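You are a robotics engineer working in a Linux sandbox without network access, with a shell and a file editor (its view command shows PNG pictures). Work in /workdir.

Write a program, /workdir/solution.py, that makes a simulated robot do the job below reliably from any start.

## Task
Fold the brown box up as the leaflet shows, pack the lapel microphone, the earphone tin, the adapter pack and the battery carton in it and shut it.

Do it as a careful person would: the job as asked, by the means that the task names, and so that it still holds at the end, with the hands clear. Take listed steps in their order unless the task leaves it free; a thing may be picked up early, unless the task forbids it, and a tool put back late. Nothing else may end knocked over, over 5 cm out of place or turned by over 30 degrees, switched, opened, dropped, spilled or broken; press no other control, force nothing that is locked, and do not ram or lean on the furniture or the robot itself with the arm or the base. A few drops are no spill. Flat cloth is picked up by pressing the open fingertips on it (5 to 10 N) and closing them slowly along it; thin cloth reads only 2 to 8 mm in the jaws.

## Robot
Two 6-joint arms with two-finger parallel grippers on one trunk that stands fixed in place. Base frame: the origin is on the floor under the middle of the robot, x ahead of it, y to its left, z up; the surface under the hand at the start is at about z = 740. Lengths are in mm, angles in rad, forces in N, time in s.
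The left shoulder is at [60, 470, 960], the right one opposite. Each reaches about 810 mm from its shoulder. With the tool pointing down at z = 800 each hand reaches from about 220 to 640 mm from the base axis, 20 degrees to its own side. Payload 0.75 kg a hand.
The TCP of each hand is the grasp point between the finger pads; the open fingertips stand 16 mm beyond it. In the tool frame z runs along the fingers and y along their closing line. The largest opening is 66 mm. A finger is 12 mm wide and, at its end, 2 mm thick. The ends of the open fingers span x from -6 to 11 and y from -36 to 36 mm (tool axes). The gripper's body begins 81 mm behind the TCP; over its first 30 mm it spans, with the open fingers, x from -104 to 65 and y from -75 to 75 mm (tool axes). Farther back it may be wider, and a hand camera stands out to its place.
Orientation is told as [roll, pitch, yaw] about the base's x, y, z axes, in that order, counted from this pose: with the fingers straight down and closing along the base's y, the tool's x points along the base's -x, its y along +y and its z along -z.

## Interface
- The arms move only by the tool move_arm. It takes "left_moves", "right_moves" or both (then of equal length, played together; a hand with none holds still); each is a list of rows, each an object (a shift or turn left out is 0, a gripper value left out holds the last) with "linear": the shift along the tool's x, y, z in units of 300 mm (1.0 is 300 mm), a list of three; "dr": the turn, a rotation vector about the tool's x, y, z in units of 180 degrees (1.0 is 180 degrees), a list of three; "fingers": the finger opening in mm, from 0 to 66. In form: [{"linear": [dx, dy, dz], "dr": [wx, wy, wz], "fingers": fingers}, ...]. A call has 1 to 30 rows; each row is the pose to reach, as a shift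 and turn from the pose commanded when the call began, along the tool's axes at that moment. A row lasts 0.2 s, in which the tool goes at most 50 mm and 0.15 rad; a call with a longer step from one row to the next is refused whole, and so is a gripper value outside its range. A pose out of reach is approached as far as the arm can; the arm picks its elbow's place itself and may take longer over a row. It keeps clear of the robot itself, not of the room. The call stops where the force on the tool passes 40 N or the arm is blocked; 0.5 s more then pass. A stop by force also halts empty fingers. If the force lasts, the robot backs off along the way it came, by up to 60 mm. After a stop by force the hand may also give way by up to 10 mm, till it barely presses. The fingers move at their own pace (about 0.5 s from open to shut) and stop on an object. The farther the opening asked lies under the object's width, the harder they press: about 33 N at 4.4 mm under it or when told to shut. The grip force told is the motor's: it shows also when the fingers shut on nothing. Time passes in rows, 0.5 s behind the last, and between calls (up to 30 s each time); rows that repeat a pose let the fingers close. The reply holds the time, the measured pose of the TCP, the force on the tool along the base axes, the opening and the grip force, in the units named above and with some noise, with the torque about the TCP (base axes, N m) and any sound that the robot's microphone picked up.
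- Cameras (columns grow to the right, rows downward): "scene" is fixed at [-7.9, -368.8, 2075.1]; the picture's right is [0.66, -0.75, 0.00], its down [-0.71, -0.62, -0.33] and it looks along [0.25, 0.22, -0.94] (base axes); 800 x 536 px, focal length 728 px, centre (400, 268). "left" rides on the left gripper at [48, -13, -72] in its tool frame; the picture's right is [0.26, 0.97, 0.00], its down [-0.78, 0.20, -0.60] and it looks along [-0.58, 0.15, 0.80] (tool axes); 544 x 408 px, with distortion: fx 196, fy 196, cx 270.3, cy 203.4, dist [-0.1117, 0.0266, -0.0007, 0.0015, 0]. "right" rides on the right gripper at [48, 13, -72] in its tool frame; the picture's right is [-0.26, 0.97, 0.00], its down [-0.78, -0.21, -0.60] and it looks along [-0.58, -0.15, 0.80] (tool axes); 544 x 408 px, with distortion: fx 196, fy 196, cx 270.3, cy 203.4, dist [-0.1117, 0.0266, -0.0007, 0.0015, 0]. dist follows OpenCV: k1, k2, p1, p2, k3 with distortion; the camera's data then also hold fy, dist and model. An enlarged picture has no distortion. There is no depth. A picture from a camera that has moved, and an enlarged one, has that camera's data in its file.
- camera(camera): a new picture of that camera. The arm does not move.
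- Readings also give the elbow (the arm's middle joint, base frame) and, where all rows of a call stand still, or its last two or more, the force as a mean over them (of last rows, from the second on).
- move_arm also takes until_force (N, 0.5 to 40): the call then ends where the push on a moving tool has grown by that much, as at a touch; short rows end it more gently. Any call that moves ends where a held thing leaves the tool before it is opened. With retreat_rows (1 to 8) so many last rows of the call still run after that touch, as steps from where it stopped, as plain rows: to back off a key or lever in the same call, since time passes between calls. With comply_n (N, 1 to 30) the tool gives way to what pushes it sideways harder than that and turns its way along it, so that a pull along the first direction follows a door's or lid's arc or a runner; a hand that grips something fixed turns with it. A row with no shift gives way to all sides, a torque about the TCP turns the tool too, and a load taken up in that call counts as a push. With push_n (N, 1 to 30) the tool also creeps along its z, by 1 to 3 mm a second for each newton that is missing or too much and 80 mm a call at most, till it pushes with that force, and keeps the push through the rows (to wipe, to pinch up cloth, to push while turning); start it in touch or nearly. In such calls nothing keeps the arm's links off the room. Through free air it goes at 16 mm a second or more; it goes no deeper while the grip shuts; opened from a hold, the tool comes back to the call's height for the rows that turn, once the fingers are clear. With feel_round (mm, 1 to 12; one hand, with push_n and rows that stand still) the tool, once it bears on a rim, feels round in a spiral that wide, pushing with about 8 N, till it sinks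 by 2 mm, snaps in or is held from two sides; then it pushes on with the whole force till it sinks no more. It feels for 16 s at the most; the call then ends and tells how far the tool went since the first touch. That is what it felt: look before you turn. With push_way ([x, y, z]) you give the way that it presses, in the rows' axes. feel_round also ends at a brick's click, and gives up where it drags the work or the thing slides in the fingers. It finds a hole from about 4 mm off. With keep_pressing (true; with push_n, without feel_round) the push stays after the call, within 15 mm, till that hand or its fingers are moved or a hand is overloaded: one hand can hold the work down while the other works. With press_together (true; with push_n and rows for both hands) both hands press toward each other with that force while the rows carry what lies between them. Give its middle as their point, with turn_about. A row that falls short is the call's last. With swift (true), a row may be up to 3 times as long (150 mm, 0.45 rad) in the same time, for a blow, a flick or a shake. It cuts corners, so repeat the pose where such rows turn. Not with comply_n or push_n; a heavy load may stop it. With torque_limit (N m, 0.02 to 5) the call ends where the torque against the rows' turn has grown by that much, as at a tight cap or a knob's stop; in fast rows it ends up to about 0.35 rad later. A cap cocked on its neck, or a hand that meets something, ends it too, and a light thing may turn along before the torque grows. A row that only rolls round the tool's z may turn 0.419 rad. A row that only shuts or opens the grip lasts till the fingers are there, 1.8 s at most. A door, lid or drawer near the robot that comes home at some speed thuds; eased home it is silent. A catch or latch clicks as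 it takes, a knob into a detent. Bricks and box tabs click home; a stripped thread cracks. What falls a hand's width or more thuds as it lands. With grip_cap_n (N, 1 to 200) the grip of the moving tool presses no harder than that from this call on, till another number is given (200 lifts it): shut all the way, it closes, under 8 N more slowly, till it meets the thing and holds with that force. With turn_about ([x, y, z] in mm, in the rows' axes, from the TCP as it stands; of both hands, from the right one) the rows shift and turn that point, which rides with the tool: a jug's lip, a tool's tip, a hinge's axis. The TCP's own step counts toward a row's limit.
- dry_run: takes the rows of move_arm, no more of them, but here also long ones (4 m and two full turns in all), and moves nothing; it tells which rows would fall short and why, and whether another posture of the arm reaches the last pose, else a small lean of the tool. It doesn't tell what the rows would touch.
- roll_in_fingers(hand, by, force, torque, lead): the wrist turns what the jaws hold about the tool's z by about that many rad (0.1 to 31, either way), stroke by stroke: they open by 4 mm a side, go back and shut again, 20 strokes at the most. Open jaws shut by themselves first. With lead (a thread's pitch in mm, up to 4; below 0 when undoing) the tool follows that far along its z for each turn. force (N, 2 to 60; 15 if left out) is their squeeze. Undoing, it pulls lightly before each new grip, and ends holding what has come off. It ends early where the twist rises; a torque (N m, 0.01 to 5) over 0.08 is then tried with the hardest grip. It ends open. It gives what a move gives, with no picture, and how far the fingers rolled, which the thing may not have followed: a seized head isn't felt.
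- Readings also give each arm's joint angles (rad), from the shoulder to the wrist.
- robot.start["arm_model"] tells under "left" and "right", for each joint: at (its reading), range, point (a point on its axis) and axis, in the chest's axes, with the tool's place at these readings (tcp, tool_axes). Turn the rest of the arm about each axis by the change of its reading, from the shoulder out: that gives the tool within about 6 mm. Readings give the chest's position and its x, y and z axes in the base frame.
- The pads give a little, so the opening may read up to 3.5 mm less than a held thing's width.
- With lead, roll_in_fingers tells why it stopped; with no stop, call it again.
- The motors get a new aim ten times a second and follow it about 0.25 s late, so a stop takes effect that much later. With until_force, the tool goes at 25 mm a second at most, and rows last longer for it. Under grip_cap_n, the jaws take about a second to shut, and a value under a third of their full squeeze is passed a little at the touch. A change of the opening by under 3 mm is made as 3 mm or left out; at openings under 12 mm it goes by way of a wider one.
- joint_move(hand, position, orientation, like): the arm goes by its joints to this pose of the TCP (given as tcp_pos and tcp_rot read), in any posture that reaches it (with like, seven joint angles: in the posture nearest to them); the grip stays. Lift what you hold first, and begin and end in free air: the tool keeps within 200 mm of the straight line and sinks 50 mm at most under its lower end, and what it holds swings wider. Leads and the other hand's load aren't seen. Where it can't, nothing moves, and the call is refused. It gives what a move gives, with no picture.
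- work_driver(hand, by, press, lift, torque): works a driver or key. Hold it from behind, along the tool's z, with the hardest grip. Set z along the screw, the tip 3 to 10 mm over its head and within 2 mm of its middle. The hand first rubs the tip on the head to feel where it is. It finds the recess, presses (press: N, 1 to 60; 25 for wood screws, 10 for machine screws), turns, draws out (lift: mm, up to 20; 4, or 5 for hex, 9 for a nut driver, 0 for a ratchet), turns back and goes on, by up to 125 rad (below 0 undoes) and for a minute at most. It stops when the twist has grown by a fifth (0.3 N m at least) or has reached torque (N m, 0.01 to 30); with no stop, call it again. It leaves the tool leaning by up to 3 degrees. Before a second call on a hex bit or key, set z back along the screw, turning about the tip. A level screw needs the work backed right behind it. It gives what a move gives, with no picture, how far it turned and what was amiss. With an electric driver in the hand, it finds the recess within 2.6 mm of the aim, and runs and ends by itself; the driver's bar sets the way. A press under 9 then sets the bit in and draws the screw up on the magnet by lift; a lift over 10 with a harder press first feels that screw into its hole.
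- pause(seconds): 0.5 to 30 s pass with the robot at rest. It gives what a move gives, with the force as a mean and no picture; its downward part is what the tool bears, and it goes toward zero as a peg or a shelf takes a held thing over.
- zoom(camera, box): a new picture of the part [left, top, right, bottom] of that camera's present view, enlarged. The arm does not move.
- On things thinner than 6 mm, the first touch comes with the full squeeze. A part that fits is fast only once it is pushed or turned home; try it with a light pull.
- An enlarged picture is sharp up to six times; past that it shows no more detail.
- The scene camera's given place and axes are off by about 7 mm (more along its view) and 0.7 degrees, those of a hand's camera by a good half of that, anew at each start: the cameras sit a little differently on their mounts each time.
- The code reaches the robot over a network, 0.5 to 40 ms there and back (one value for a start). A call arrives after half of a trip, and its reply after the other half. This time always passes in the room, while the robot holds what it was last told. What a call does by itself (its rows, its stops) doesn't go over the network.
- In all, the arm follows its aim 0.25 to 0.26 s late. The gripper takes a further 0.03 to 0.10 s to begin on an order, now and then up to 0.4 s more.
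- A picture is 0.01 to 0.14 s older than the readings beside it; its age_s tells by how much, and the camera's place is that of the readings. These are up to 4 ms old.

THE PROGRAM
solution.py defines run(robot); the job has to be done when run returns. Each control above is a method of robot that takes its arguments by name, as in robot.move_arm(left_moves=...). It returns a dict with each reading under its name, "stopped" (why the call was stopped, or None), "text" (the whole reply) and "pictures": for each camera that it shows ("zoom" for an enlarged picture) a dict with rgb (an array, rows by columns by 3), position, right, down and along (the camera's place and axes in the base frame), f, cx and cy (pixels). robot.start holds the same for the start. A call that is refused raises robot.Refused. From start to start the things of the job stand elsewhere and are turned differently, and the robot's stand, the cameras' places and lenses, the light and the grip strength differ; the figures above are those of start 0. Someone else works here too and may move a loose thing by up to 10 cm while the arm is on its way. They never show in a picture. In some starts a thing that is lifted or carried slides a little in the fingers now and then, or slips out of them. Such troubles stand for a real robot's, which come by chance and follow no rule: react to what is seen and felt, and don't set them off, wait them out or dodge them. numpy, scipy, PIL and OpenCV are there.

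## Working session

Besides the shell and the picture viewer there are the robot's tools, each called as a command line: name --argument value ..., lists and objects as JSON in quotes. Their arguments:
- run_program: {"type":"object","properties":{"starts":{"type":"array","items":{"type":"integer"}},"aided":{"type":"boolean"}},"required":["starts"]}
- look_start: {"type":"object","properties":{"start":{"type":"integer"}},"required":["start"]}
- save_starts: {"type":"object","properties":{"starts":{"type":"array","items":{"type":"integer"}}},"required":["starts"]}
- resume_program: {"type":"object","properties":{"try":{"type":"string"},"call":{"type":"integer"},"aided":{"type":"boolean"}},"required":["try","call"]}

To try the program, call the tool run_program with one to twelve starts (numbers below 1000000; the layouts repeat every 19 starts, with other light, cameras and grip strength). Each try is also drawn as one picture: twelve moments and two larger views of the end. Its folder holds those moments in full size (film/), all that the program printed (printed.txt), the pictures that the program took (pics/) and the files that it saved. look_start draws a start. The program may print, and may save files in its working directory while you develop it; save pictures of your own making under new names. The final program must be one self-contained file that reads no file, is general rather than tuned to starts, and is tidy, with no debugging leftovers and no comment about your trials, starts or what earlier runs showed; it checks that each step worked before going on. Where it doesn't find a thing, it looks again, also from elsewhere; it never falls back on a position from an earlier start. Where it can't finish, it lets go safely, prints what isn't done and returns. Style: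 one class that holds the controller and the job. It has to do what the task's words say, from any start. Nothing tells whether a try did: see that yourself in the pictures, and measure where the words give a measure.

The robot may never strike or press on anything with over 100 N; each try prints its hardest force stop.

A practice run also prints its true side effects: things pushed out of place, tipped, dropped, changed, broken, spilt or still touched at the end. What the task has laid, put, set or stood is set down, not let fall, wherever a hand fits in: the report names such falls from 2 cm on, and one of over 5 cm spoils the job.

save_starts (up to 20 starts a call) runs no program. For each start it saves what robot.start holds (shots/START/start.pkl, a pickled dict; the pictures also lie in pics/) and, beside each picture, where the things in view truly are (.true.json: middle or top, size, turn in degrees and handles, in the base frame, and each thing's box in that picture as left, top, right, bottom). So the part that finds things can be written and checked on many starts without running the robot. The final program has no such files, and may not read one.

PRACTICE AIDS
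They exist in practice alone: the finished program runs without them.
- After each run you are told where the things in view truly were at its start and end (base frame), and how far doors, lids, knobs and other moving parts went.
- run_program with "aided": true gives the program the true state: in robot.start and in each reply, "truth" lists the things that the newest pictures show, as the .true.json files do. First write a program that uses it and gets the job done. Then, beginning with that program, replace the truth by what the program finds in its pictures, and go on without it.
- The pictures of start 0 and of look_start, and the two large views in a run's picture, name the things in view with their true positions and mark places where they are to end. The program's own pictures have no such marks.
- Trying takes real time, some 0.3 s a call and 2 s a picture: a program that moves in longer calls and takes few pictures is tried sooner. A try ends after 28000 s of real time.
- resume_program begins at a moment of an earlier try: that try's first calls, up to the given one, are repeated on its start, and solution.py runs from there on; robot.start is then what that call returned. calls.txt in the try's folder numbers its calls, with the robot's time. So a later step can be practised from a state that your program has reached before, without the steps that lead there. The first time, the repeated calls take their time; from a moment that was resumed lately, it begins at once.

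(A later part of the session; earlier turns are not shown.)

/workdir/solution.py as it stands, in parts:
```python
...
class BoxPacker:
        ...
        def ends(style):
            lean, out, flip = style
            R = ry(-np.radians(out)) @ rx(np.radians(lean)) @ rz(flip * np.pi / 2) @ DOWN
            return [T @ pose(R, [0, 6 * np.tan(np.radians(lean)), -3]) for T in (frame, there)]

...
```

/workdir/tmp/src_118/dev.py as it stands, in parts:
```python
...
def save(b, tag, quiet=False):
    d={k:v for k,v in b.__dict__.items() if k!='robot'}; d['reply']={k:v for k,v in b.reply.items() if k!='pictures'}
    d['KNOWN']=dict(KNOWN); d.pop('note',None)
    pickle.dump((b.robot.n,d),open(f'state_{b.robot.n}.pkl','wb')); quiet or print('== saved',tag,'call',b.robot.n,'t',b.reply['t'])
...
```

View /workdir/tmp/sl.png

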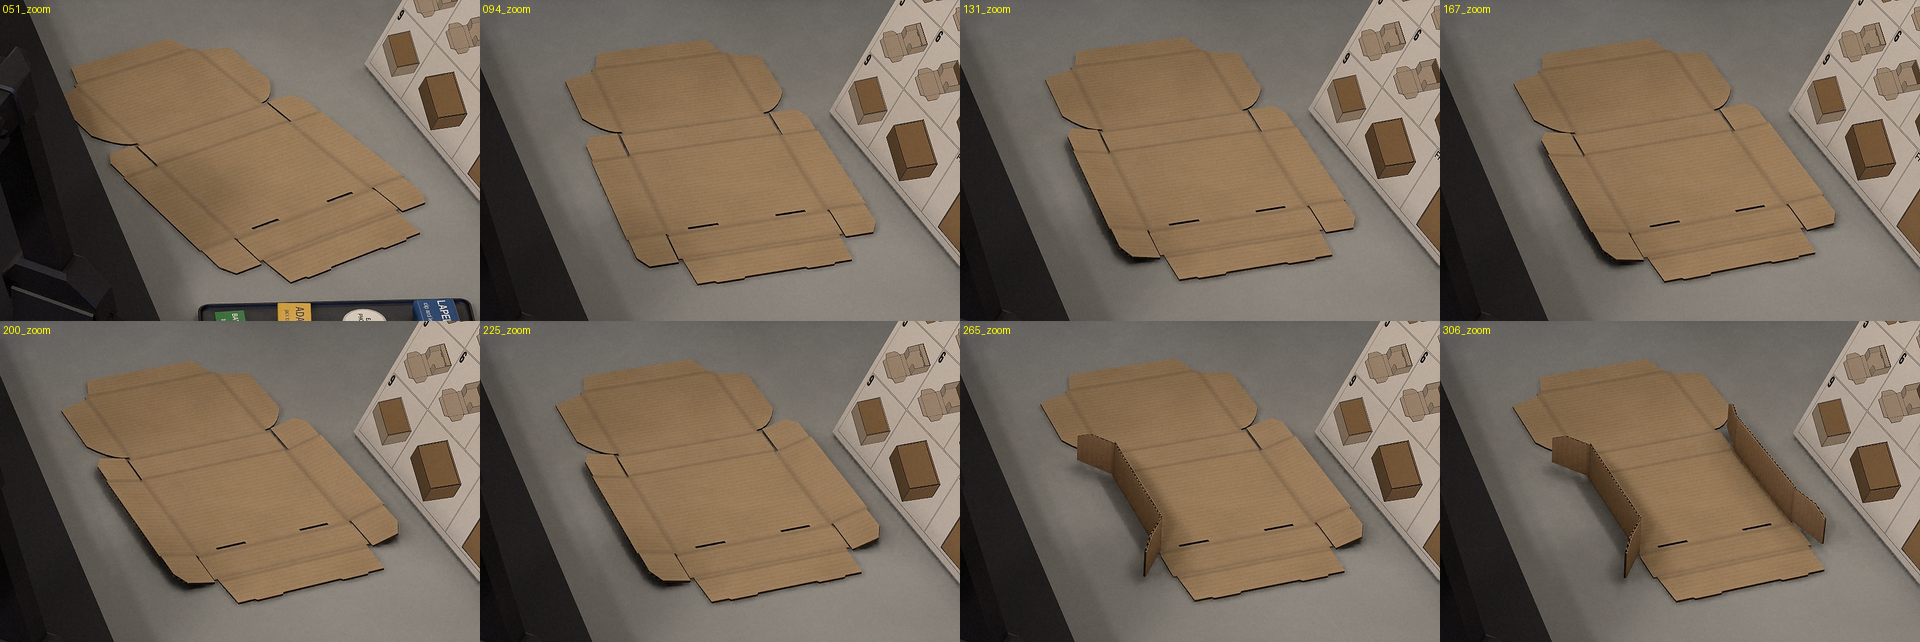

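run_program --starts '[1038,1039,1040,1041,1042,1043,1044,1045,1046,1047,1048,1049]'

```text
start 1038: the program ran to its end; ended at 1311 s after 748 calls; force stops 0; side effects: none; picture: runs/119_start1038/film.png
truly, at the start (base frame, mm): brown box middle [471.0, 11.0, 741.0], turned 7.0 degrees; lapel microphone middle [641.0, -275.0, 754.0], turned -93.0 degrees; brown box inside top [471.0, 12.0, 743.0], turned 7.0 degrees; earphone tin middle [560.0, -267.0, 754.0], turned -96.0 degrees; adapter pack middle [486.0, -259.0, 754.0], turned -99.0 degrees; battery carton middle [419.0, -253.0, 753.0], turned -92.0 degrees; goods tray middle [533.0, -264.0, 745.0], turned -96.0 degrees; brown box inner wall middle [491.0, -160.0, 741.0], turned to 0.0 degrees (shut 90.0, open 0.0); brown box left side middle [351.0, -3.0, 741.0], turned to -0.0 degrees (shut 90.0, open 0.0); brown box left back ear middle [337.0, 112.0, 741.0], turned to 0.0 degrees (shut 90.0, open 0.0); brown box left front ear middle [364.0, -120.0, 741.0], turned to -0.0 degrees (shut 90.0, open 0.0); brown box wall top middle [488.0, -132.0, 741.0], turned to -0.0 degrees (shut 90.0, open 0.0); brown box front wall middle [484.0, -105.0, 741.0], turned to -0.0 degrees (shut 90.0, open 0.0); brown box back wall middle [458.0, 126.0, 741.0], turned to -0.0 degrees (shut 90.0, open 0.0); brown box left lid wing middle [334.0, 227.0, 741.0], turned to 0.0 degrees (shut 90.0, open 0.0); brown box right front ear middle [605.0, -92.0, 741.0], turned to -0.0 degrees (shut 90.0, open 0.0)
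truly, at the end (base frame, mm): brown box middle [430.0, -58.0, 741.0], turned -1.0 degrees; lapel microphone middle [464.0, -85.0, 753.0], turned -91.0 degrees; brown box inside top [430.0, -56.0, 743.0], turned -1.0 degrees; earphone tin middle [466.0, -8.0, 753.0], turned -96.0 degrees; goods tray middle [533.0, -264.0, 745.0], turned -96.0 degrees
truly, parts that move: brown box inner wall turns from 90 (shut) to 0 (open) degrees: 0 at the start, -0.2 to 109.4 on the way, 98.1 at the end; brown box left side turns from 90 (shut) to 0 (open) degrees: -0 at the start, -0 to 152.2 on the way, 89 at the end; brown box left back ear turns from 90 (shut) to 0 (open) degrees: 0 at the start, -50.3 to 146.9 on the way, 89.5 at the end; brown box left front ear turns from 90 (shut) to 0 (open) degrees: -0 at the start, -50.3 to 144.6 on the way, 89.6 at the end; brown box wall top turns from 90 (shut) to 0 (open) degrees: -0 at the start, -0 to 97.7 on the way, 81 at the end; brown box front wall turns from 90 (shut) to 0 (open) degrees: -0 at the start, -0.2 to 90.6 on the way, 89.5 at the end; brown box back wall turns from 90 (shut) to 0 (open) degrees: -0 at the start, -0.2 to 90.5 on the way, 87.5 at the end; brown box left lid wing turns from 90 (shut) to 0 (open) degrees: 0 at the start, -0.4 to 151.7 on the way, 90.1 at the end
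The box is folded, packed and shut.

start 1039: the program ran to its end; ended at 1299 s after 724 calls; force stops 0; side effects: none; picture: runs/119_start1039/film.png
truly, at the start (base frame, mm): brown box middle [376.0, 34.0, 741.0], turned -8.0 degrees; lapel microphone middle [494.0, -279.0, 754.0], turned -89.0 degrees; brown box inside top [376.0, 35.0, 743.0], turned -8.0 degrees; earphone tin middle [413.0, -276.0, 754.0], turned -92.0 degrees; adapter pack middle [339.0, -274.0, 754.0], turned -95.0 degrees; battery carton middle [272.0, -271.0, 753.0], turned -88.0 degrees; brown box front wall middle [359.0, -81.0, 741.0], turned to -0.0 degrees (shut 90.0, open 0.0); brown box left side middle [256.0, 51.0, 741.0], turned to 0.0 degrees (shut 90.0, open 0.0); brown box wall top middle [355.0, -109.0, 741.0], turned to -0.0 degrees (shut 90.0, open 0.0); brown box left front ear middle [239.0, -65.0, 741.0], turned to -0.0 degrees (shut 90.0, open 0.0); brown box inner wall middle [351.0, -136.0, 741.0], turned to 0.0 degrees (shut 90.0, open 0.0); brown box right side middle [495.0, 17.0, 741.0], turned to 0.0 degrees (shut 90.0, open 0.0); brown box back wall middle [392.0, 149.0, 741.0], turned to -0.0 degrees (shut 90.0, open 0.0); brown box right front ear middle [479.0, -100.0, 741.0], turned to -0.0 degrees (shut 90.0, open 0.0); brown box left back ear middle [272.0, 166.0, 741.0], turned to 0.0 degrees (shut 90.0, open 0.0); goods tray middle [386.0, -275.0, 745.0], turned -92.0 degrees
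truly, at the end (base frame, mm): brown box middle [430.0, -50.0, 741.0], turned 0.0 degrees; brown box inside top [430.0, -48.0, 743.0], turned 0.0 degrees; goods tray middle [386.0, -275.0, 745.0], turned -92.0 degrees
truly, parts that move: brown box front wall turns from 90 (shut) to 0 (open) degrees: -0 at the start, -0.3 to 90.6 on the way, 89.5 at the end; brown box left side turns from 90 (shut) to 0 (open) degrees: 0 at the start, 0 to 151.8 on the way, 89.2 at the end; brown box wall top turns from 90 (shut) to 0 (open) degrees: -0 at the start, -0 to 98.1 on the way, 80.7 at the end; brown box left front ear turns from 90 (shut) to 0 (open) degrees: -0 at the start, -49.1 to 143.4 on the way, 89.6 at the end; brown box inner wall turns from 90 (shut) to 0 (open) degrees: 0 at the start, -0.2 to 109.2 on the way, 98.4 at the end; brown box right side turns from 90 (shut) to 0 (open) degrees: 0 at the start, 0 to 156.9 on the way, 90 at the end; brown box back wall turns from 90 (shut) to 0 (open) degrees: -0 at the start, -0.9 to 90.5 on the way, 87.5 at the end; brown box right front ear turns from 90 (shut) to 0 (open) degrees: -0 at the start, -66.1 to 145.2 on the way, 89.6 at the end
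The box is folded, packed and shut.

start 1040: the program ran to its end; ended at 1439 s after 809 calls; force stops 0; side effects: none; picture: runs/119_start1040/film.png
truly, at the start (base frame, mm): brown box middle [427.0, 28.0, 741.0], turned -6.0 degrees; lapel microphone middle [560.0, -266.0, 754.0], turned -80.0 degrees; brown box inside top [427.0, 30.0, 743.0], turned -6.0 degrees; earphone tin middle [480.0, -276.0, 754.0], turned -83.0 degrees; adapter pack middle [405.0, -284.0, 754.0], turned -86.0 degrees; battery carton middle [339.0, -292.0, 753.0], turned -79.0 degrees; brown box left side middle [307.0, 42.0, 741.0], turned to 0.0 degrees (shut 90.0, open 0.0); goods tray middle [453.0, -279.0, 745.0], turned -83.0 degrees; brown box left front ear middle [294.0, -75.0, 741.0], turned to -0.0 degrees (shut 90.0, open 0.0); brown box left back ear middle [320.0, 157.0, 741.0], turned to 0.0 degrees (shut 90.0, open 0.0); brown box inner wall middle [408.0, -142.0, 741.0], turned to 0.0 degrees (shut 90.0, open 0.0); brown box front wall middle [414.0, -87.0, 741.0], turned to -0.0 degrees (shut 90.0, open 0.0); brown box wall top middle [411.0, -115.0, 741.0], turned to -0.0 degrees (shut 90.0, open 0.0); brown box back wall middle [440.0, 144.0, 741.0], turned to -0.0 degrees (shut 90.0, open 0.0); brown box left lid wing middle [343.0, 270.0, 741.0], turned to 0.0 degrees (shut 90.0, open 0.0); brown box right front ear middle [534.0, -102.0, 741.0], turned to -0.0 degrees (shut 90.0, open 0.0)
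truly, at the end (base frame, mm): brown box middle [435.0, -54.0, 741.0], turned 2.0 degrees; lapel microphone middle [470.0, -84.0, 753.0], turned -87.0 degrees; brown box inside top [435.0, -52.0, 743.0], turned 2.0 degrees; goods tray middle [453.0, -279.0, 745.0], turned -83.0 degrees
truly, parts that move: brown box left side turns from 90 (shut) to 0 (open) degrees: 0 at the start, 0 to 159.5 on the way, 89.8 at the end; brown box left front ear turns from 90 (shut) to 0 (open) degrees: -0 at the start, -74.2 to 145.7 on the way, 89.6 at the end; brown box left back ear turns from 90 (shut) to 0 (open) degrees: 0 at the start, -74.1 to 147.4 on the way, 89.4 at the end; brown box inner wall turns from 90 (shut) to 0 (open) degrees: 0 at the start, -0.2 to 109.2 on the way, 99 at the end; brown box front wall turns from 90 (shut) to 0 (open) degrees: -0 at the start, -0.3 to 90.6 on the way, 89.5 at the end; brown box wall top turns from 90 (shut) to 0 (open) degrees: -0 at the start, -0 to 97.6 on the way, 80.2 at the end; brown box back wall turns from 90 (shut) to 0 (open) degrees: -0 at the start, -0.2 to 90.5 on the way, 87.5 at the end; brown box left lid wing turns from 90 (shut) to 0 (open) degrees: 0 at the start, 0 to 152.1 on the way, 90.4 at the end
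The box is folded, packed and shut.

start 1041: the program ran to its end; ended at 1262 s after 718 calls; force stops 0; side effects: none; picture: runs/119_start1041/film.png
truly, at the start (base frame, mm): brown box middle [466.0, 5.0, 741.0], turned 2.0 degrees; lapel microphone middle [535.0, -276.0, 754.0], turned -93.0 degrees; brown box inside top [466.0, 7.0, 743.0], turned 2.0 degrees; earphone tin middle [454.0, -267.0, 754.0], turned -96.0 degrees; adapter pack middle [380.0, -260.0, 754.0], turned -99.0 degrees; battery carton middle [313.0, -253.0, 753.0], turned -92.0 degrees; brown box left side middle [345.0, 2.0, 741.0], turned to 0.0 degrees (shut 90.0, open 0.0); goods tray middle [427.0, -265.0, 745.0], turned -96.0 degrees; brown box left back ear middle [342.0, 117.0, 741.0], turned to 0.0 degrees (shut 90.0, open 0.0); brown box left front ear middle [348.0, -116.0, 741.0], turned to -0.0 degrees (shut 90.0, open 0.0); brown box back wall middle [463.0, 121.0, 741.0], turned to -0.0 degrees (shut 90.0, open 0.0); brown box front wall middle [469.0, -111.0, 741.0], turned to -0.0 degrees (shut 90.0, open 0.0); brown box inner wall middle [470.0, -167.0, 741.0], turned to 0.0 degrees (shut 90.0, open 0.0); brown box wall top middle [470.0, -139.0, 741.0], turned to -0.0 degrees (shut 90.0, open 0.0); brown box left lid wing middle [348.0, 232.0, 741.0], turned to 0.0 degrees (shut 90.0, open 0.0); brown box right side middle [587.0, 8.0, 741.0], turned to 0.0 degrees (shut 90.0, open 0.0)
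truly, at the end (base frame, mm): brown box middle [432.0, -50.0, 741.0], turned 0.0 degrees; lapel microphone middle [468.0, -76.0, 753.0], turned -90.0 degrees; brown box inside top [432.0, -49.0, 743.0], turned 0.0 degrees; goods tray middle [428.0, -265.0, 745.0], turned -96.0 degrees
truly, parts that move: brown box left side turns from 90 (shut) to 0 (open) degrees: 0 at the start, 0 to 158 on the way, 89.7 at the end; brown box left back ear turns from 90 (shut) to 0 (open) degrees: 0 at the start, -69.2 to 146.4 on the way, 89.4 at the end; brown box left front ear turns from 90 (shut) to 0 (open) degrees: -0 at the start, -69.3 to 144.6 on the way, 89.6 at the end; brown box back wall turns from 90 (shut) to 0 (open) degrees: -0 at the start, -0.2 to 90.5 on the way, 87.5 at the end; brown box front wall turns from 90 (shut) to 0 (open) degrees: -0 at the start, -0.3 to 91.3 on the way, 89.5 at the end; brown box inner wall turns from 90 (shut) to 0 (open) degrees: 0 at the start, -0.4 to 101.2 on the way, 97.4 at the end; brown box wall top turns from 90 (shut) to 0 (open) degrees: -0 at the start, -0.1 to 98 on the way, 81.7 at the end; brown box left lid wing turns from 90 (shut) to 0 (open) degrees: 0 at the start, 0 to 152.3 on the way, 90.5 at the end
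Backing off: the adapter pack has been moved
The box is folded, packed and shut.

start 1042: the program ran to its end; ended at 1255 s after 725 calls; force stops 0; side effects: none; picture: runs/119_start1042/film.png
truly, at the start (base frame, mm): brown box middle [407.0, -3.0, 741.0], turned 0.0 degrees; lapel microphone middle [562.0, -301.0, 754.0], turned -80.0 degrees; brown box inside top [407.0, -1.0, 743.0], turned 0.0 degrees; earphone tin middle [481.0, -311.0, 754.0], turned -83.0 degrees; adapter pack middle [407.0, -321.0, 754.0], turned -86.0 degrees; battery carton middle [341.0, -329.0, 753.0], turned -79.0 degrees; brown box left side middle [286.0, -4.0, 741.0], turned to 0.0 degrees (shut 90.0, open 0.0); brown box left front ear middle [287.0, -121.0, 741.0], turned to -0.0 degrees (shut 90.0, open 0.0); brown box left back ear middle [285.0, 112.0, 741.0], turned to 0.0 degrees (shut 90.0, open 0.0); brown box front wall middle [408.0, -119.0, 741.0], turned to -0.0 degrees (shut 90.0, open 0.0); brown box wall top middle [408.0, -147.0, 741.0], turned to -0.0 degrees (shut 90.0, open 0.0); brown box back wall middle [406.0, 113.0, 741.0], turned to -0.0 degrees (shut 90.0, open 0.0); brown box inner wall middle [408.0, -174.0, 741.0], turned to 0.0 degrees (shut 90.0, open 0.0); goods tray middle [455.0, -314.0, 745.0], turned -83.0 degrees; brown box right side middle [528.0, -2.0, 741.0], turned to 0.0 degrees (shut 90.0, open 0.0); brown box left lid wing middle [294.0, 227.0, 741.0], turned to 0.0 degrees (shut 90.0, open 0.0)
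truly, at the end (base frame, mm): brown box middle [428.0, -54.0, 741.0], turned 0.0 degrees; lapel microphone middle [460.0, -81.0, 753.0], turned -90.0 degrees; brown box inside top [428.0, -53.0, 743.0], turned 0.0 degrees; goods tray middle [455.0, -314.0, 745.0], turned -83.0 degrees
truly, parts that move: brown box left side turns from 90 (shut) to 0 (open) degrees: 0 at the start, 0 to 158.2 on the way, 89.2 at the end; brown box left front ear turns from 90 (shut) to 0 (open) degrees: -0 at the start, -69.6 to 144.5 on the way, 89.6 at the end; brown box left back ear turns from 90 (shut) to 0 (open) degrees: 0 at the start, -69.6 to 148.7 on the way, 89.5 at the end; brown box front wall turns from 90 (shut) to 0 (open) degrees: -0 at the start, -0.2 to 90.6 on the way, 89.5 at the end; brown box wall top turns from 90 (shut) to 0 (open) degrees: -0 at the start, -0 to 98 on the way, 80.7 at the end; brown box back wall turns from 90 (shut) to 0 (open) degrees: -0 at the start, -0.1 to 90.5 on the way, 88.5 at the end; brown box inner wall turns from 90 (shut) to 0 (open) degrees: 0 at the start, -0.2 to 104.3 on the way, 98.3 at the end; brown box right side turns from 90 (shut) to 0 (open) degrees: 0 at the start, 0 to 159.9 on the way, 89.9 at the end
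Backing off: the earphone tin has been moved
The box is folded, packed and shut.

start 1043: the program ran to its end; ended at 1293 s after 734 calls; force stops 0; side effects: none; picture: runs/119_start1043/film.png
truly, at the start (base frame, mm): brown box middle [439.0, 42.0, 741.0], turned -3.0 degrees; lapel microphone middle [587.0, -248.0, 754.0], turned -81.0 degrees; brown box inside top [439.0, 44.0, 743.0], turned -3.0 degrees; earphone tin middle [507.0, -257.0, 754.0], turned -84.0 degrees; adapter pack middle [432.0, -266.0, 754.0], turned -87.0 degrees; battery carton middle [366.0, -273.0, 753.0], turned -80.0 degrees; brown box left side middle [318.0, 48.0, 741.0], turned to 0.0 degrees (shut 90.0, open 0.0); brown box left back ear middle [324.0, 164.0, 741.0], turned to 0.0 degrees (shut 90.0, open 0.0); brown box left front ear middle [312.0, -69.0, 741.0], turned to -0.0 degrees (shut 90.0, open 0.0); brown box back wall middle [445.0, 158.0, 741.0], turned to -0.0 degrees (shut 90.0, open 0.0); brown box front wall middle [433.0, -74.0, 741.0], turned to -0.0 degrees (shut 90.0, open 0.0); goods tray middle [480.0, -260.0, 745.0], turned -84.0 degrees; brown box wall top middle [431.0, -102.0, 741.0], turned to -0.0 degrees (shut 90.0, open 0.0); brown box inner wall middle [430.0, -129.0, 741.0], turned to 0.0 degrees (shut 90.0, open 0.0); brown box right side middle [560.0, 36.0, 741.0], turned to 0.0 degrees (shut 90.0, open 0.0); brown box left lid wing middle [340.0, 278.0, 741.0], turned to 0.0 degrees (shut 90.0, open 0.0)
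truly, at the end (base frame, mm): brown box middle [434.0, -49.0, 741.0], turned 1.0 degrees; lapel microphone middle [468.0, -79.0, 753.0], turned -89.0 degrees; brown box inside top [434.0, -48.0, 743.0], turned 1.0 degrees; goods tray middle [480.0, -260.0, 745.0], turned -84.0 degrees
truly, parts that move: brown box left side turns from 90 (shut) to 0 (open) degrees: 0 at the start, 0 to 158.3 on the way, 89.6 at the end; brown box left back ear turns from 90 (shut) to 0 (open) degrees: 0 at the start, -70.1 to 147.8 on the way, 89.4 at the end; brown box left front ear turns from 90 (shut) to 0 (open) degrees: -0 at the start, -70.1 to 146.1 on the way, 89.6 at the end; brown box back wall turns from 90 (shut) to 0 (open) degrees: -0 at the start, -0.5 to 90.5 on the way, 87.5 at the end; brown box front wall turns from 90 (shut) to 0 (open) degrees: -0 at the start, -0.2 to 90.7 on the way, 89.5 at the end; brown box wall top turns from 90 (shut) to 0 (open) degrees: -0 at the start, -0 to 98.1 on the way, 80.2 at the end; brown box inner wall turns from 90 (shut) to 0 (open) degrees: 0 at the start, -0.4 to 109.6 on the way, 98.8 at the end; brown box right side turns from 90 (shut) to 0 (open) degrees: 0 at the start, 0 to 156.8 on the way, 89.9 at the end
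The box is folded, packed and shut.

start 1044: the program ran to its end; ended at 1275 s after 734 calls; force stops 0; side effects: none; picture: runs/119_start1044/film.png
truly, at the start (base frame, mm): brown box middle [449.0, 56.0, 741.0], turned -4.0 degrees; lapel microphone middle [535.0, -300.0, 754.0], turned -100.0 degrees; brown box inside top [449.0, 58.0, 743.0], turned -4.0 degrees; earphone tin middle [456.0, -282.0, 754.0], turned -103.0 degrees; adapter pack middle [383.0, -265.0, 754.0], turned -106.0 degrees; battery carton middle [318.0, -250.0, 753.0], turned -99.0 degrees; brown box left side middle [328.0, 64.0, 741.0], turned to 0.0 degrees (shut 90.0, open 0.0); brown box left front ear middle [321.0, -53.0, 741.0], turned to -0.0 degrees (shut 90.0, open 0.0); brown box front wall middle [442.0, -60.0, 741.0], turned to -0.0 degrees (shut 90.0, open 0.0); goods tray middle [430.0, -276.0, 745.0], turned -103.0 degrees; brown box wall top middle [440.0, -88.0, 741.0], turned to -0.0 degrees (shut 90.0, open 0.0); brown box left back ear middle [336.0, 179.0, 741.0], turned to 0.0 degrees (shut 90.0, open 0.0); brown box inner wall middle [438.0, -115.0, 741.0], turned to 0.0 degrees (shut 90.0, open 0.0); brown box back wall middle [457.0, 172.0, 741.0], turned to -0.0 degrees (shut 90.0, open 0.0); brown box right side middle [570.0, 49.0, 741.0], turned to 0.0 degrees (shut 90.0, open 0.0); brown box right front ear middle [563.0, -69.0, 741.0], turned to -0.0 degrees (shut 90.0, open 0.0)
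truly, at the end (base frame, mm): brown box middle [426.0, -58.0, 741.0], turned 1.0 degrees; brown box inside top [426.0, -56.0, 743.0], turned 1.0 degrees; goods tray middle [430.0, -276.0, 745.0], turned -103.0 degrees
truly, parts that move: brown box left side turns from 90 (shut) to 0 (open) degrees: 0 at the start, 0 to 155.8 on the way, 89 at the end; brown box left front ear turns from 90 (shut) to 0 (open) degrees: -0 at the start, -62.3 to 146.5 on the way, 89.6 at the end; brown box front wall turns from 90 (shut) to 0 (open) degrees: -0 at the start, -0.3 to 90.7 on the way, 89.5 at the end; brown box wall top turns from 90 (shut) to 0 (open) degrees: -0 at the start, -0.2 to 98.4 on the way, 81.4 at the end; brown box left back ear turns from 90 (shut) to 0 (open) degrees: 0 at the start, -62.2 to 146.1 on the way, 89.5 at the end; brown box inner wall turns from 90 (shut) to 0 (open) degrees: 0 at the start, -0.2 to 109.6 on the way, 97.7 at the end; brown box back wall turns from 90 (shut) to 0 (open) degrees: -0 at the start, -0.3 to 90.5 on the way, 87.5 at the end; brown box right side turns from 90 (shut) to 0 (open) degrees: 0 at the start, 0 to 155.4 on the way, 89.9 at the end
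Backing off: the battery carton has been moved
The box is folded, packed and shut.

start 1045: the program ran to its end; ended at 1330 s after 762 calls; force stops 0; side effects: none; picture: runs/119_start1045/film.png
truly, at the start (base frame, mm): brown box middle [398.0, -14.0, 741.0], turned 16.0 degrees; lapel microphone middle [486.0, -363.0, 754.0], turned -101.0 degrees; brown box inside top [397.0, -12.0, 743.0], turned 16.0 degrees; earphone tin middle [408.0, -343.0, 754.0], turned -104.0 degrees; adapter pack middle [335.0, -324.0, 754.0], turned -107.0 degrees; battery carton middle [270.0, -308.0, 753.0], turned -100.0 degrees; brown box left side middle [281.0, -47.0, 741.0], turned to 0.0 degrees (shut 90.0, open 0.0); brown box back wall middle [366.0, 98.0, 741.0], turned to -0.0 degrees (shut 90.0, open 0.0); brown box left back ear middle [250.0, 65.0, 741.0], turned to 0.0 degrees (shut 90.0, open 0.0); brown box front wall middle [429.0, -126.0, 741.0], turned to -0.0 degrees (shut 90.0, open 0.0); brown box left front ear middle [313.0, -160.0, 741.0], turned to -0.0 degrees (shut 90.0, open 0.0); brown box right side middle [514.0, 19.0, 741.0], turned to 0.0 degrees (shut 90.0, open 0.0); brown box wall top middle [437.0, -153.0, 741.0], turned to -0.0 degrees (shut 90.0, open 0.0); goods tray middle [381.0, -336.0, 745.0], turned -104.0 degrees; brown box right back ear middle [483.0, 130.0, 741.0], turned to 0.0 degrees (shut 90.0, open 0.0); brown box inner wall middle [444.0, -179.0, 741.0], turned to 0.0 degrees (shut 90.0, open 0.0)
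truly, at the end (base frame, mm): brown box middle [428.0, -51.0, 741.0], turned 0.0 degrees; lapel microphone middle [464.0, -74.0, 753.0], turned -89.0 degrees; brown box inside top [428.0, -49.0, 743.0], turned 0.0 degrees; goods tray middle [381.0, -336.0, 745.0], turned -104.0 degrees
truly, parts that move: brown box left side turns from 90 (shut) to 0 (open) degrees: 0 at the start, 0 to 158.5 on the way, 89.4 at the end; brown box back wall turns from 90 (shut) to 0 (open) degrees: -0 at the start, -0.9 to 90.5 on the way, 87.5 at the end; brown box left back ear turns from 90 (shut) to 0 (open) degrees: 0 at the start, -70.5 to 146.3 on the way, 89.4 at the end; brown box front wall turns from 90 (shut) to 0 (open) degrees: -0 at the start, -0.2 to 90.7 on the way, 89.5 at the end; brown box left front ear turns from 90 (shut) to 0 (open) degrees: -0 at the start, -70.5 to 146.1 on the way, 89.6 at the end; brown box right side turns from 90 (shut) to 0 (open) degrees: 0 at the start, 0 to 157.5 on the way, 90 at the end; brown box wall top turns from 90 (shut) to 0 (open) degrees: -0 at the start, -0 to 98.1 on the way, 82.8 at the end; brown box right back ear turns from 90 (shut) to 0 (open) degrees: 0 at the start, -62.5 to 146.5 on the way, 89.4 at the end
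The box is folded, packed and shut.

start 1046: the program ran to its end; ended at 1439 s after 808 calls; force stops 2, the hardest at 40 N; side effects: none; picture: runs/119_start1046/film.png
truly, at the start (base frame, mm): brown box middle [440.0, 44.0, 741.0], turned -10.0 degrees; lapel microphone middle [540.0, -281.0, 754.0], turned -82.0 degrees; brown box inside top [440.0, 45.0, 743.0], turned -10.0 degrees; earphone tin middle [459.0, -288.0, 754.0], turned -85.0 degrees; adapter pack middle [385.0, -295.0, 754.0], turned -88.0 degrees; battery carton middle [318.0, -302.0, 753.0], turned -81.0 degrees; brown box left front ear middle [301.0, -52.0, 741.0], turned to -0.0 degrees (shut 90.0, open 0.0); brown box left side middle [320.0, 64.0, 741.0], turned to 0.0 degrees (shut 90.0, open 0.0); brown box front wall middle [420.0, -71.0, 741.0], turned to -0.0 degrees (shut 90.0, open 0.0); brown box wall top middle [416.0, -98.0, 741.0], turned to -0.0 degrees (shut 90.0, open 0.0); brown box inner wall middle [411.0, -125.0, 741.0], turned to 0.0 degrees (shut 90.0, open 0.0); brown box left back ear middle [340.0, 178.0, 741.0], turned to 0.0 degrees (shut 90.0, open 0.0); goods tray middle [432.0, -291.0, 745.0], turned -85.0 degrees; brown box back wall middle [460.0, 158.0, 741.0], turned to -0.0 degrees (shut 90.0, open 0.0); brown box right front ear middle [539.0, -93.0, 741.0], turned to -0.0 degrees (shut 90.0, open 0.0); brown box right side middle [559.0, 23.0, 741.0], turned to 0.0 degrees (shut 90.0, open 0.0)
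truly, at the end (base frame, mm): brown box middle [429.0, -57.0, 741.0], turned 0.0 degrees; brown box inside top [429.0, -55.0, 743.0], turned 0.0 degrees; goods tray middle [432.0, -291.0, 745.0], turned -85.0 degrees
truly, parts that move: brown box left front ear turns from 90 (shut) to 0 (open) degrees: -0 at the start, -58.4 to 143.8 on the way, 89.6 at the end; brown box left side turns from 90 (shut) to 0 (open) degrees: 0 at the start, 0 to 154.7 on the way, 89.4 at the end; brown box front wall turns from 90 (shut) to 0 (open) degrees: -0 at the start, -0.3 to 90.6 on the way, 89.5 at the end; brown box wall top turns from 90 (shut) to 0 (open) degrees: -0 at the start, -0 to 97.6 on the way, 80.1 at the end; brown box inner wall turns from 90 (shut) to 0 (open) degrees: 0 at the start, 0 to 109.8 on the way, 98.9 at the end; brown box left back ear turns from 90 (shut) to 0 (open) degrees: 0 at the start, -58.4 to 146.6 on the way, 89.4 at the end; brown box back wall turns from 90 (shut) to 0 (open) degrees: -0 at the start, -0.2 to 90.5 on the way, 87.5 at the end; brown box right front ear turns from 90 (shut) to 0 (open) degrees: -0 at the start, -70.7 to 146.1 on the way, 89.6 at the end
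Backing off: stopped in row 1 (left hand): the force on the tool passed its limit at 40 N (the readings are from after the stop); the commanded pose is now the measured one
Backing off: stopped in row 5 (right hand): the force on the tool passed its limit at 40 N (the readings are from after the stop); the commanded pose is now the measured one
The box is folded, packed and shut.

start 1047: the program ran to its end; ended at 1362 s after 781 calls; force stops 0; side effects: none; picture: runs/119_start1047/film.png
truly, at the start (base frame, mm): brown box middle [436.0, 49.0, 741.0], turned 1.0 degrees; lapel microphone middle [528.0, -280.0, 754.0], turned -84.0 degrees; brown box inside top [436.0, 51.0, 743.0], turned 1.0 degrees; earphone tin middle [447.0, -283.0, 754.0], turned -87.0 degrees; adapter pack middle [372.0, -287.0, 754.0], turned -90.0 degrees; battery carton middle [305.0, -290.0, 753.0], turned -83.0 degrees; brown box left side middle [314.0, 47.0, 741.0], turned to 0.0 degrees (shut 90.0, open 0.0); brown box left back ear middle [312.0, 163.0, 741.0], turned to 0.0 degrees (shut 90.0, open 0.0); goods tray middle [420.0, -285.0, 745.0], turned -87.0 degrees; brown box back wall middle [433.0, 166.0, 741.0], turned to -0.0 degrees (shut 90.0, open 0.0); brown box left front ear middle [317.0, -71.0, 741.0], turned to -0.0 degrees (shut 90.0, open 0.0); brown box front wall middle [438.0, -67.0, 741.0], turned to -0.0 degrees (shut 90.0, open 0.0); brown box wall top middle [439.0, -95.0, 741.0], turned to -0.0 degrees (shut 90.0, open 0.0); brown box inner wall middle [439.0, -122.0, 741.0], turned to 0.0 degrees (shut 90.0, open 0.0); brown box right side middle [557.0, 52.0, 741.0], turned to 0.0 degrees (shut 90.0, open 0.0); brown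 box left lid wing middle [320.0, 278.0, 741.0], turned to 0.0 degrees (shut 90.0, open 0.0)
truly, at the end (base frame, mm): brown box middle [434.0, -56.0, 741.0], turned 1.0 degrees; brown box inside top [434.0, -55.0, 743.0], turned 1.0 degrees; goods tray middle [420.0, -285.0, 745.0], turned -87.0 degrees
truly, parts that move: brown box left side turns from 90 (shut) to 0 (open) degrees: 0 at the start, 0 to 158 on the way, 89.8 at the end; brown box left back ear turns from 90 (shut) to 0 (open) degrees: 0 at the start, -69.2 to 145.5 on the way, 89.4 at the end; brown box back wall turns from 90 (shut) to 0 (open) degrees: -0 at the start, -0.3 to 90.5 on the way, 87.5 at the end; brown box left front ear turns from 90 (shut) to 0 (open) degrees: -0 at the start, -69.2 to 146.4 on the way, 89.6 at the end; brown box front wall turns from 90 (shut) to 0 (open) degrees: -0 at the start, -0.3 to 90.6 on the way, 89.6 at the end; brown box wall top turns from 90 (shut) to 0 (open) degrees: -0 at the start, -0 to 97.5 on the way, 81.2 at the end; brown box inner wall turns from 90 (shut) to 0 (open) degrees: 0 at the start, -0.3 to 108.9 on the way, 99.1 at the end; brown box right side turns from 90 (shut) to 0 (open) degrees: 0 at the start, 0 to 158.1 on the way, 89.9 at the end
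The box is folded, packed and shut.

start 1048: the program ran to its end; ended at 1259 s after 709 calls; force stops 0; side effects: none; picture: runs/119_start1048/film.png
truly, at the start (base frame, mm): brown box middle [486.0, 36.0, 741.0], turned -11.0 degrees; lapel microphone middle [630.0, -289.0, 754.0], turned -85.0 degrees; brown box inside top [487.0, 38.0, 743.0], turned -11.0 degrees; earphone tin middle [549.0, -292.0, 754.0], turned -88.0 degrees; adapter pack middle [474.0, -295.0, 754.0], turned -91.0 degrees; battery carton middle [407.0, -298.0, 753.0], turned -84.0 degrees; brown box left side middle [368.0, 59.0, 741.0], turned to 0.0 degrees (shut 90.0, open 0.0); brown box left front ear middle [345.0, -56.0, 741.0], turned to -0.0 degrees (shut 90.0, open 0.0); brown box left back ear middle [390.0, 173.0, 741.0], turned to 0.0 degrees (shut 90.0, open 0.0); brown box front wall middle [464.0, -78.0, 741.0], turned to -0.0 degrees (shut 90.0, open 0.0); brown box wall top middle [459.0, -106.0, 741.0], turned to -0.0 degrees (shut 90.0, open 0.0); brown box inner wall middle [454.0, -133.0, 741.0], turned to 0.0 degrees (shut 90.0, open 0.0); goods tray middle [522.0, -293.0, 745.0], turned -88.0 degrees; brown box back wall middle [509.0, 150.0, 741.0], turned to -0.0 degrees (shut 90.0, open 0.0); brown box left lid wing middle [421.0, 283.0, 741.0], turned to 0.0 degrees (shut 90.0, open 0.0); brown box right side middle [605.0, 13.0, 741.0], turned to 0.0 degrees (shut 90.0, open 0.0)
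truly, at the end (base frame, mm): brown box middle [431.0, -55.0, 741.0], turned 0.0 degrees; brown box inside top [431.0, -53.0, 743.0], turned 0.0 degrees; goods tray middle [522.0, -293.0, 745.0], turned -88.0 degrees
truly, parts that move: brown box left side turns from 90 (shut) to 0 (open) degrees: 0 at the start, 0 to 159.3 on the way, 90 at the end; brown box left front ear turns from 90 (shut) to 0 (open) degrees: -0 at the start, -73.6 to 144.4 on the way, 89.6 at the end; brown box left back ear turns from 90 (shut) to 0 (open) degrees: 0 at the start, -73.6 to 145.5 on the way, 89.4 at the end; brown box front wall turns from 90 (shut) to 0 (open) degrees: -0 at the start, -0.2 to 90.6 on the way, 89.5 at the end; brown box wall top turns from 90 (shut) to 0 (open) degrees: -0 at the start, -0 to 97.6 on the way, 81.8 at the end; brown box inner wall turns from 90 (shut) to 0 (open) degrees: 0 at the start, -0.5 to 100.1 on the way, 97.3 at the end; brown box back wall turns from 90 (shut) to 0 (open) degrees: -0 at the start, -0.4 to 90.5 on the way, 87.5 at the end; brown box left lid wing turns from 90 (shut) to 0 (open) degrees: 0 at the start, 0 to 150.7 on the way, 90.1 at the end
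The box is folded, packed and shut.

start 1049: the program ran to its end; ended at 1248 s after 693 calls; force stops 0; side effects: none; picture: runs/119_start1049/film.png
truly, at the start (base frame, mm): brown box middle [445.0, 37.0, 741.0], turned -2.0 degrees; lapel microphone middle [551.0, -291.0, 754.0], turned -91.0 degrees; brown box inside top [445.0, 38.0, 743.0], turned -2.0 degrees; earphone tin middle [470.0, -286.0, 754.0], turned -94.0 degrees; adapter pack middle [396.0, -281.0, 754.0], turned -97.0 degrees; battery carton middle [329.0, -276.0, 753.0], turned -90.0 degrees; goods tray middle [444.0, -284.0, 745.0], turned -94.0 degrees; brown box left side middle [324.0, 40.0, 741.0], turned to 0.0 degrees (shut 90.0, open 0.0); brown box left front ear middle [321.0, -77.0, 741.0], turned to -0.0 degrees (shut 90.0, open 0.0); brown box left back ear middle [328.0, 156.0, 741.0], turned to 0.0 degrees (shut 90.0, open 0.0); brown box inner wall middle [440.0, -135.0, 741.0], turned to 0.0 degrees (shut 90.0, open 0.0); brown box front wall middle [442.0, -80.0, 741.0], turned to -0.0 degrees (shut 90.0, open 0.0); brown box wall top middle [441.0, -107.0, 741.0], turned to -0.0 degrees (shut 90.0, open 0.0); brown box back wall middle [449.0, 153.0, 741.0], turned to -0.0 degrees (shut 90.0, open 0.0); brown box right front ear middle [563.0, -84.0, 741.0], turned to -0.0 degrees (shut 90.0, open 0.0); brown box left lid wing middle [341.0, 271.0, 741.0], turned to 0.0 degrees (shut 90.0, open 0.0)
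truly, at the end (base frame, mm): brown box middle [428.0, -48.0, 741.0], turned 1.0 degrees; brown box inside top [428.0, -47.0, 743.0], turned 1.0 degrees; goods tray middle [444.0, -284.0, 745.0], turned -94.0 degrees
truly, parts that move: brown box left side turns from 90 (shut) to 0 (open) degrees: 0 at the start, 0 to 158.6 on the way, 89.4 at the end; brown box left front ear turns from 90 (shut) to 0 (open) degrees: -0 at the start, -70.9 to 143.6 on the way, 89.6 at the end; brown box left back ear turns from 90 (shut) to 0 (open) degrees: 0 at the start, -70.9 to 146.5 on the way, 89.5 at the end; brown box inner wall turns from 90 (shut) to 0 (open) degrees: 0 at the start, -0.1 to 100.2 on the way, 98.1 at the end; brown box front wall turns from 90 (shut) to 0 (open) degrees: -0 at the start, -0.2 to 90.6 on the way, 89.5 at the end; brown box wall top turns from 90 (shut) to 0 (open) degrees: -0 at the start, -0 to 98.3 on the way, 80.9 at the end; brown box back wall turns from 90 (shut) to 0 (open) degrees: -0 at the start, -0.1 to 90.5 on the way, 87.6 at the end; brown box right front ear turns from 90 (shut) to 0 (open) degrees: -0 at the start, -70.8 to 145.4 on the way, 89.6 at the end
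The box is folded, packed and shut.
```

```bash
cd /workdir && cat > tmp/ends.py <<'E'
import glob,sys
from PIL import Image, ImageDraw
runs=sorted(glob.glob(f'runs/{sys.argv[1]}_start*')); w,h=320,215
W=Image.new('RGB',(6*w,h*((len(runs)+2)//3)))
for j,r in enumerate(runs):
    z=sorted(glob.glob(r+'/pics/*_zoom.png'),key=lambda f:int(f.split('/')[-1].split('_')[0]))
    for k,f in enumerate(z[-2:]):
        im=Image.open(f).convert('RGB').resize((w,h),Image.LANCZOS); ImageDraw.Draw(im).text((4,4),r[-4:]+' '+f.split('/')[-1],fill=(255,255,0))
        W.paste(im,((2*(j%3)+k)*w,(j//3)*h))
W.save('tmp/ends.png')
E
python3 tmp/ends.py 119; md5sum solution.py; grep -l -i "thud" runs/11[89]_start*/calls.txt runs/11[89]_start*/printed.txt 2>/dev/null
```

```text
826b984959ce4d91cdd3385fcff22f36  solution.py
```

View /workdir/tmp/ends.png

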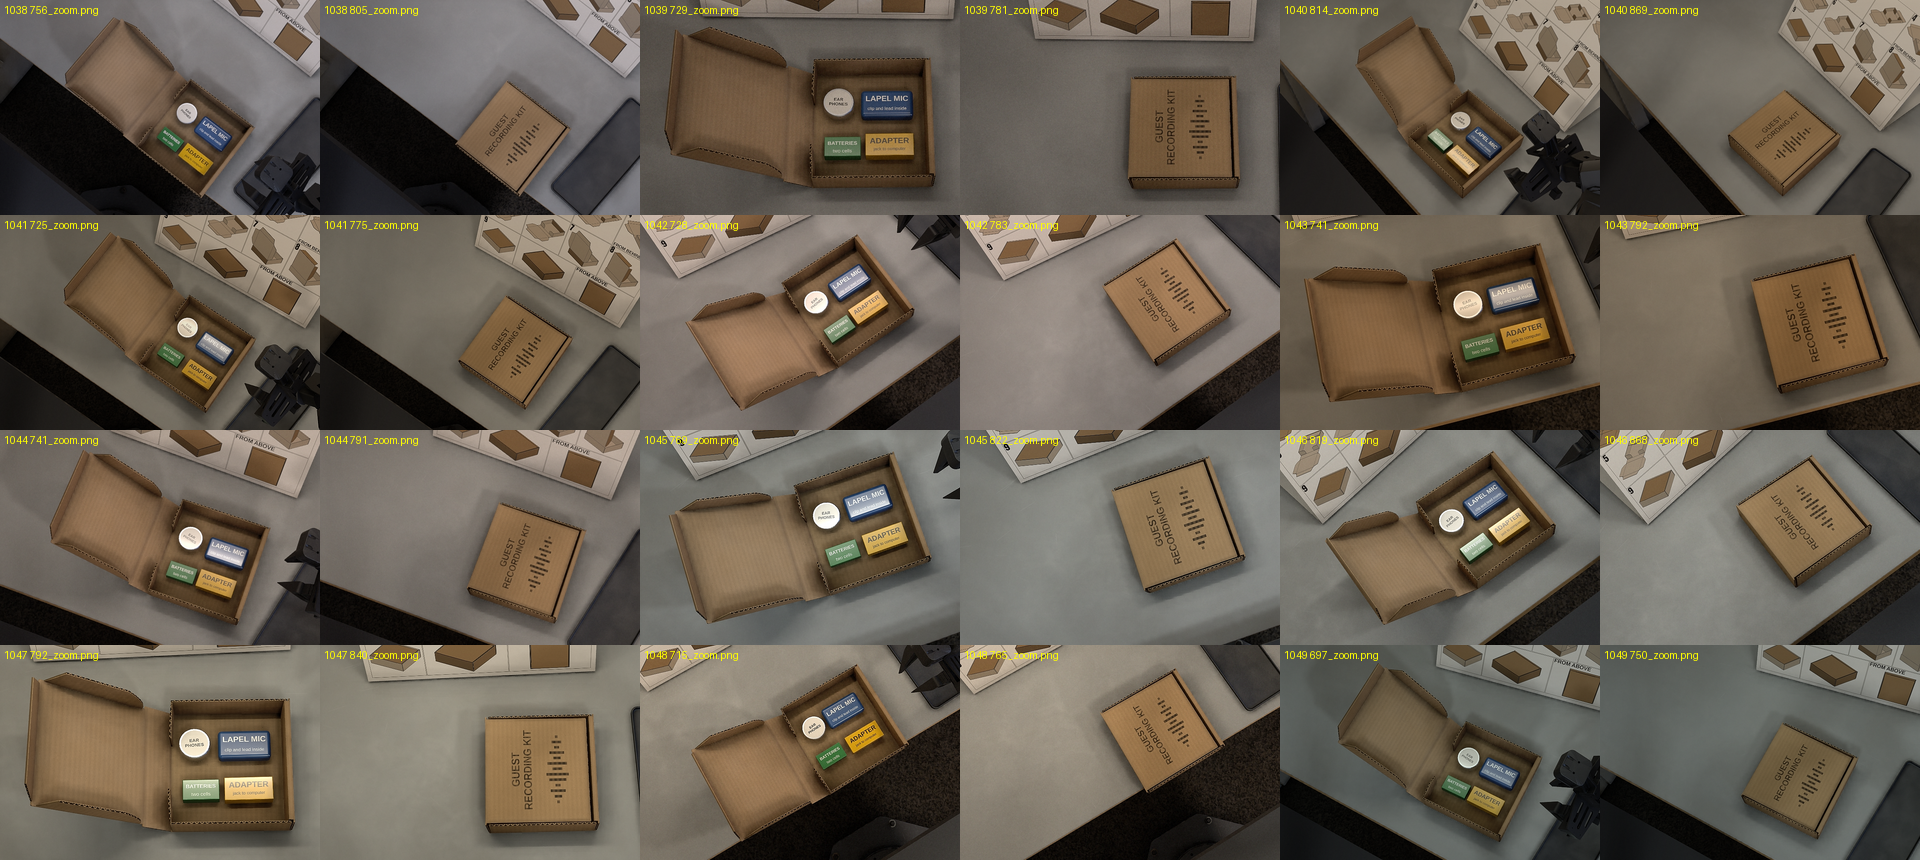

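```bash
cd /workdir && for d in runs/*; do if [ -f $d/solution.py ] && ! grep -q "class Counting" $d/solution.py; then echo "$d: $(tail -1 $d/printed.txt 2>/dev/null | cut -c1-110)"; fi; done | grep -v "^runs/11[89]_" ; ls -d runs/00[1-6]*; ls -d runs/*start100[01]; grep -c "" solution.py; cmp solution.py runs/119_start1049/solution.py && echo same
```

```text
runs/002_start3: [{"name": "brown box", "centre": [486.0, 36.0, 741.0], "size": [193.0, 183.0, 3.0], "yaw": -11.0, "tilt": 0, "
runs/003_start3: chest axes: [[1.0, 0.0, 0.0], [0.0, 1.0, 0.0], [0.0, 0.0, 1.0]]
runs/004_start1: 
runs/004_start3:  left t 91.7 cmd [ 400.    -9.6 1141.1] err [-0.7  1.7  3.1] [ 0.3 30.7  3.1] F [-5.9, 5.1, -1.0] w 66.0
runs/072_start1000: The box is folded, packed and shut.
runs/072_start1001: The box is folded, packed and shut.
runs/091_start1002: The box is folded, packed and shut.
runs/091_start1003: The box is folded, packed and shut.
runs/091_start1004: The box is folded, packed and shut.
runs/091_start1005: The box is folded, packed and shut.
runs/091_start1006: Stopped: folding the flap didn't work. Not done: folding the lid's wings and flap; packing the goods; shutting
runs/091_start1007: The box is folded, packed and shut.
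runs/091_start1008: The box is folded, packed and shut.
runs/091_start1009: The box is folded, packed and shut.
runs/091_start1010: The box is folded, packed and shut.
runs/091_start1011: The box is folded, packed and shut.
runs/091_start1012: The box is folded, packed and shut.
runs/091_start1013: The box is folded, packed and shut.
runs/094_start1006: ZOOM ['stopped', 'text', '2.67 times; it has an f, cx and cy of its own', 'pictures'] None 2.67 times; it has 
runs/095_start1006: stopped in row 2 (right hand): the held thing left the tool; the commanded pose is now the measured one
runs/097_start1006: The box is folded, packed and shut.
runs/098_start1014: The box is folded, packed and shut.
runs/098_start1015: The box is folded, packed and shut.
runs/098_start1016: The box is folded, packed and shut.
runs/098_start1017: The box is folded, packed and shut.
runs/098_start1018: The box is folded, packed and shut.
runs/098_start1019: The box is folded, packed and shut.
runs/098_start1020: The box is folded, packed and shut.
runs/098_start1021: The box is folded, packed and shut.
runs/098_start1022: The box is folded, packed and shut.
runs/098_start1023: The box is folded, packed and shut.
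runs/098_start1024: Stopped: raising the back wall didn't work. Not done: raising the back wall; folding the lid's wings and flap;
runs/098_start1025: Stopped: shutting the lid didn't work. Not done: shutting the lid.
runs/100_start1024: {'stopped': None, 't': 701.1, 'left_tcp_pos': [302.2, 524.0, 1014.3], 'left_tcp_rot': [0.024, -0.007, 0.161], 
runs/101_start1024: ['t: 702.0', 'right_tcp_pos: [334.5, -48.0, 786.1]', 'right_tcp_rot: [-0.044, -0.36, 1.615]', 'right_joint ang
runs/102_start1024: ['t: 700.0', 'right_tcp_pos: [334.5, -48.0, 786.1]', 'right_tcp_rot: [-0.044, -0.36, 1.615]', 'right_joint ang
runs/103_start0: unroll None [344.4, -469.7, 1051.7] [0.014, 0.016, 0.433] [] []
runs/002_start3
runs/003_start3
runs/004_start1
runs/004_start3
runs/005_start14
runs/006_start14
runs/072_start1000
runs/072_start1001
1991
same
```

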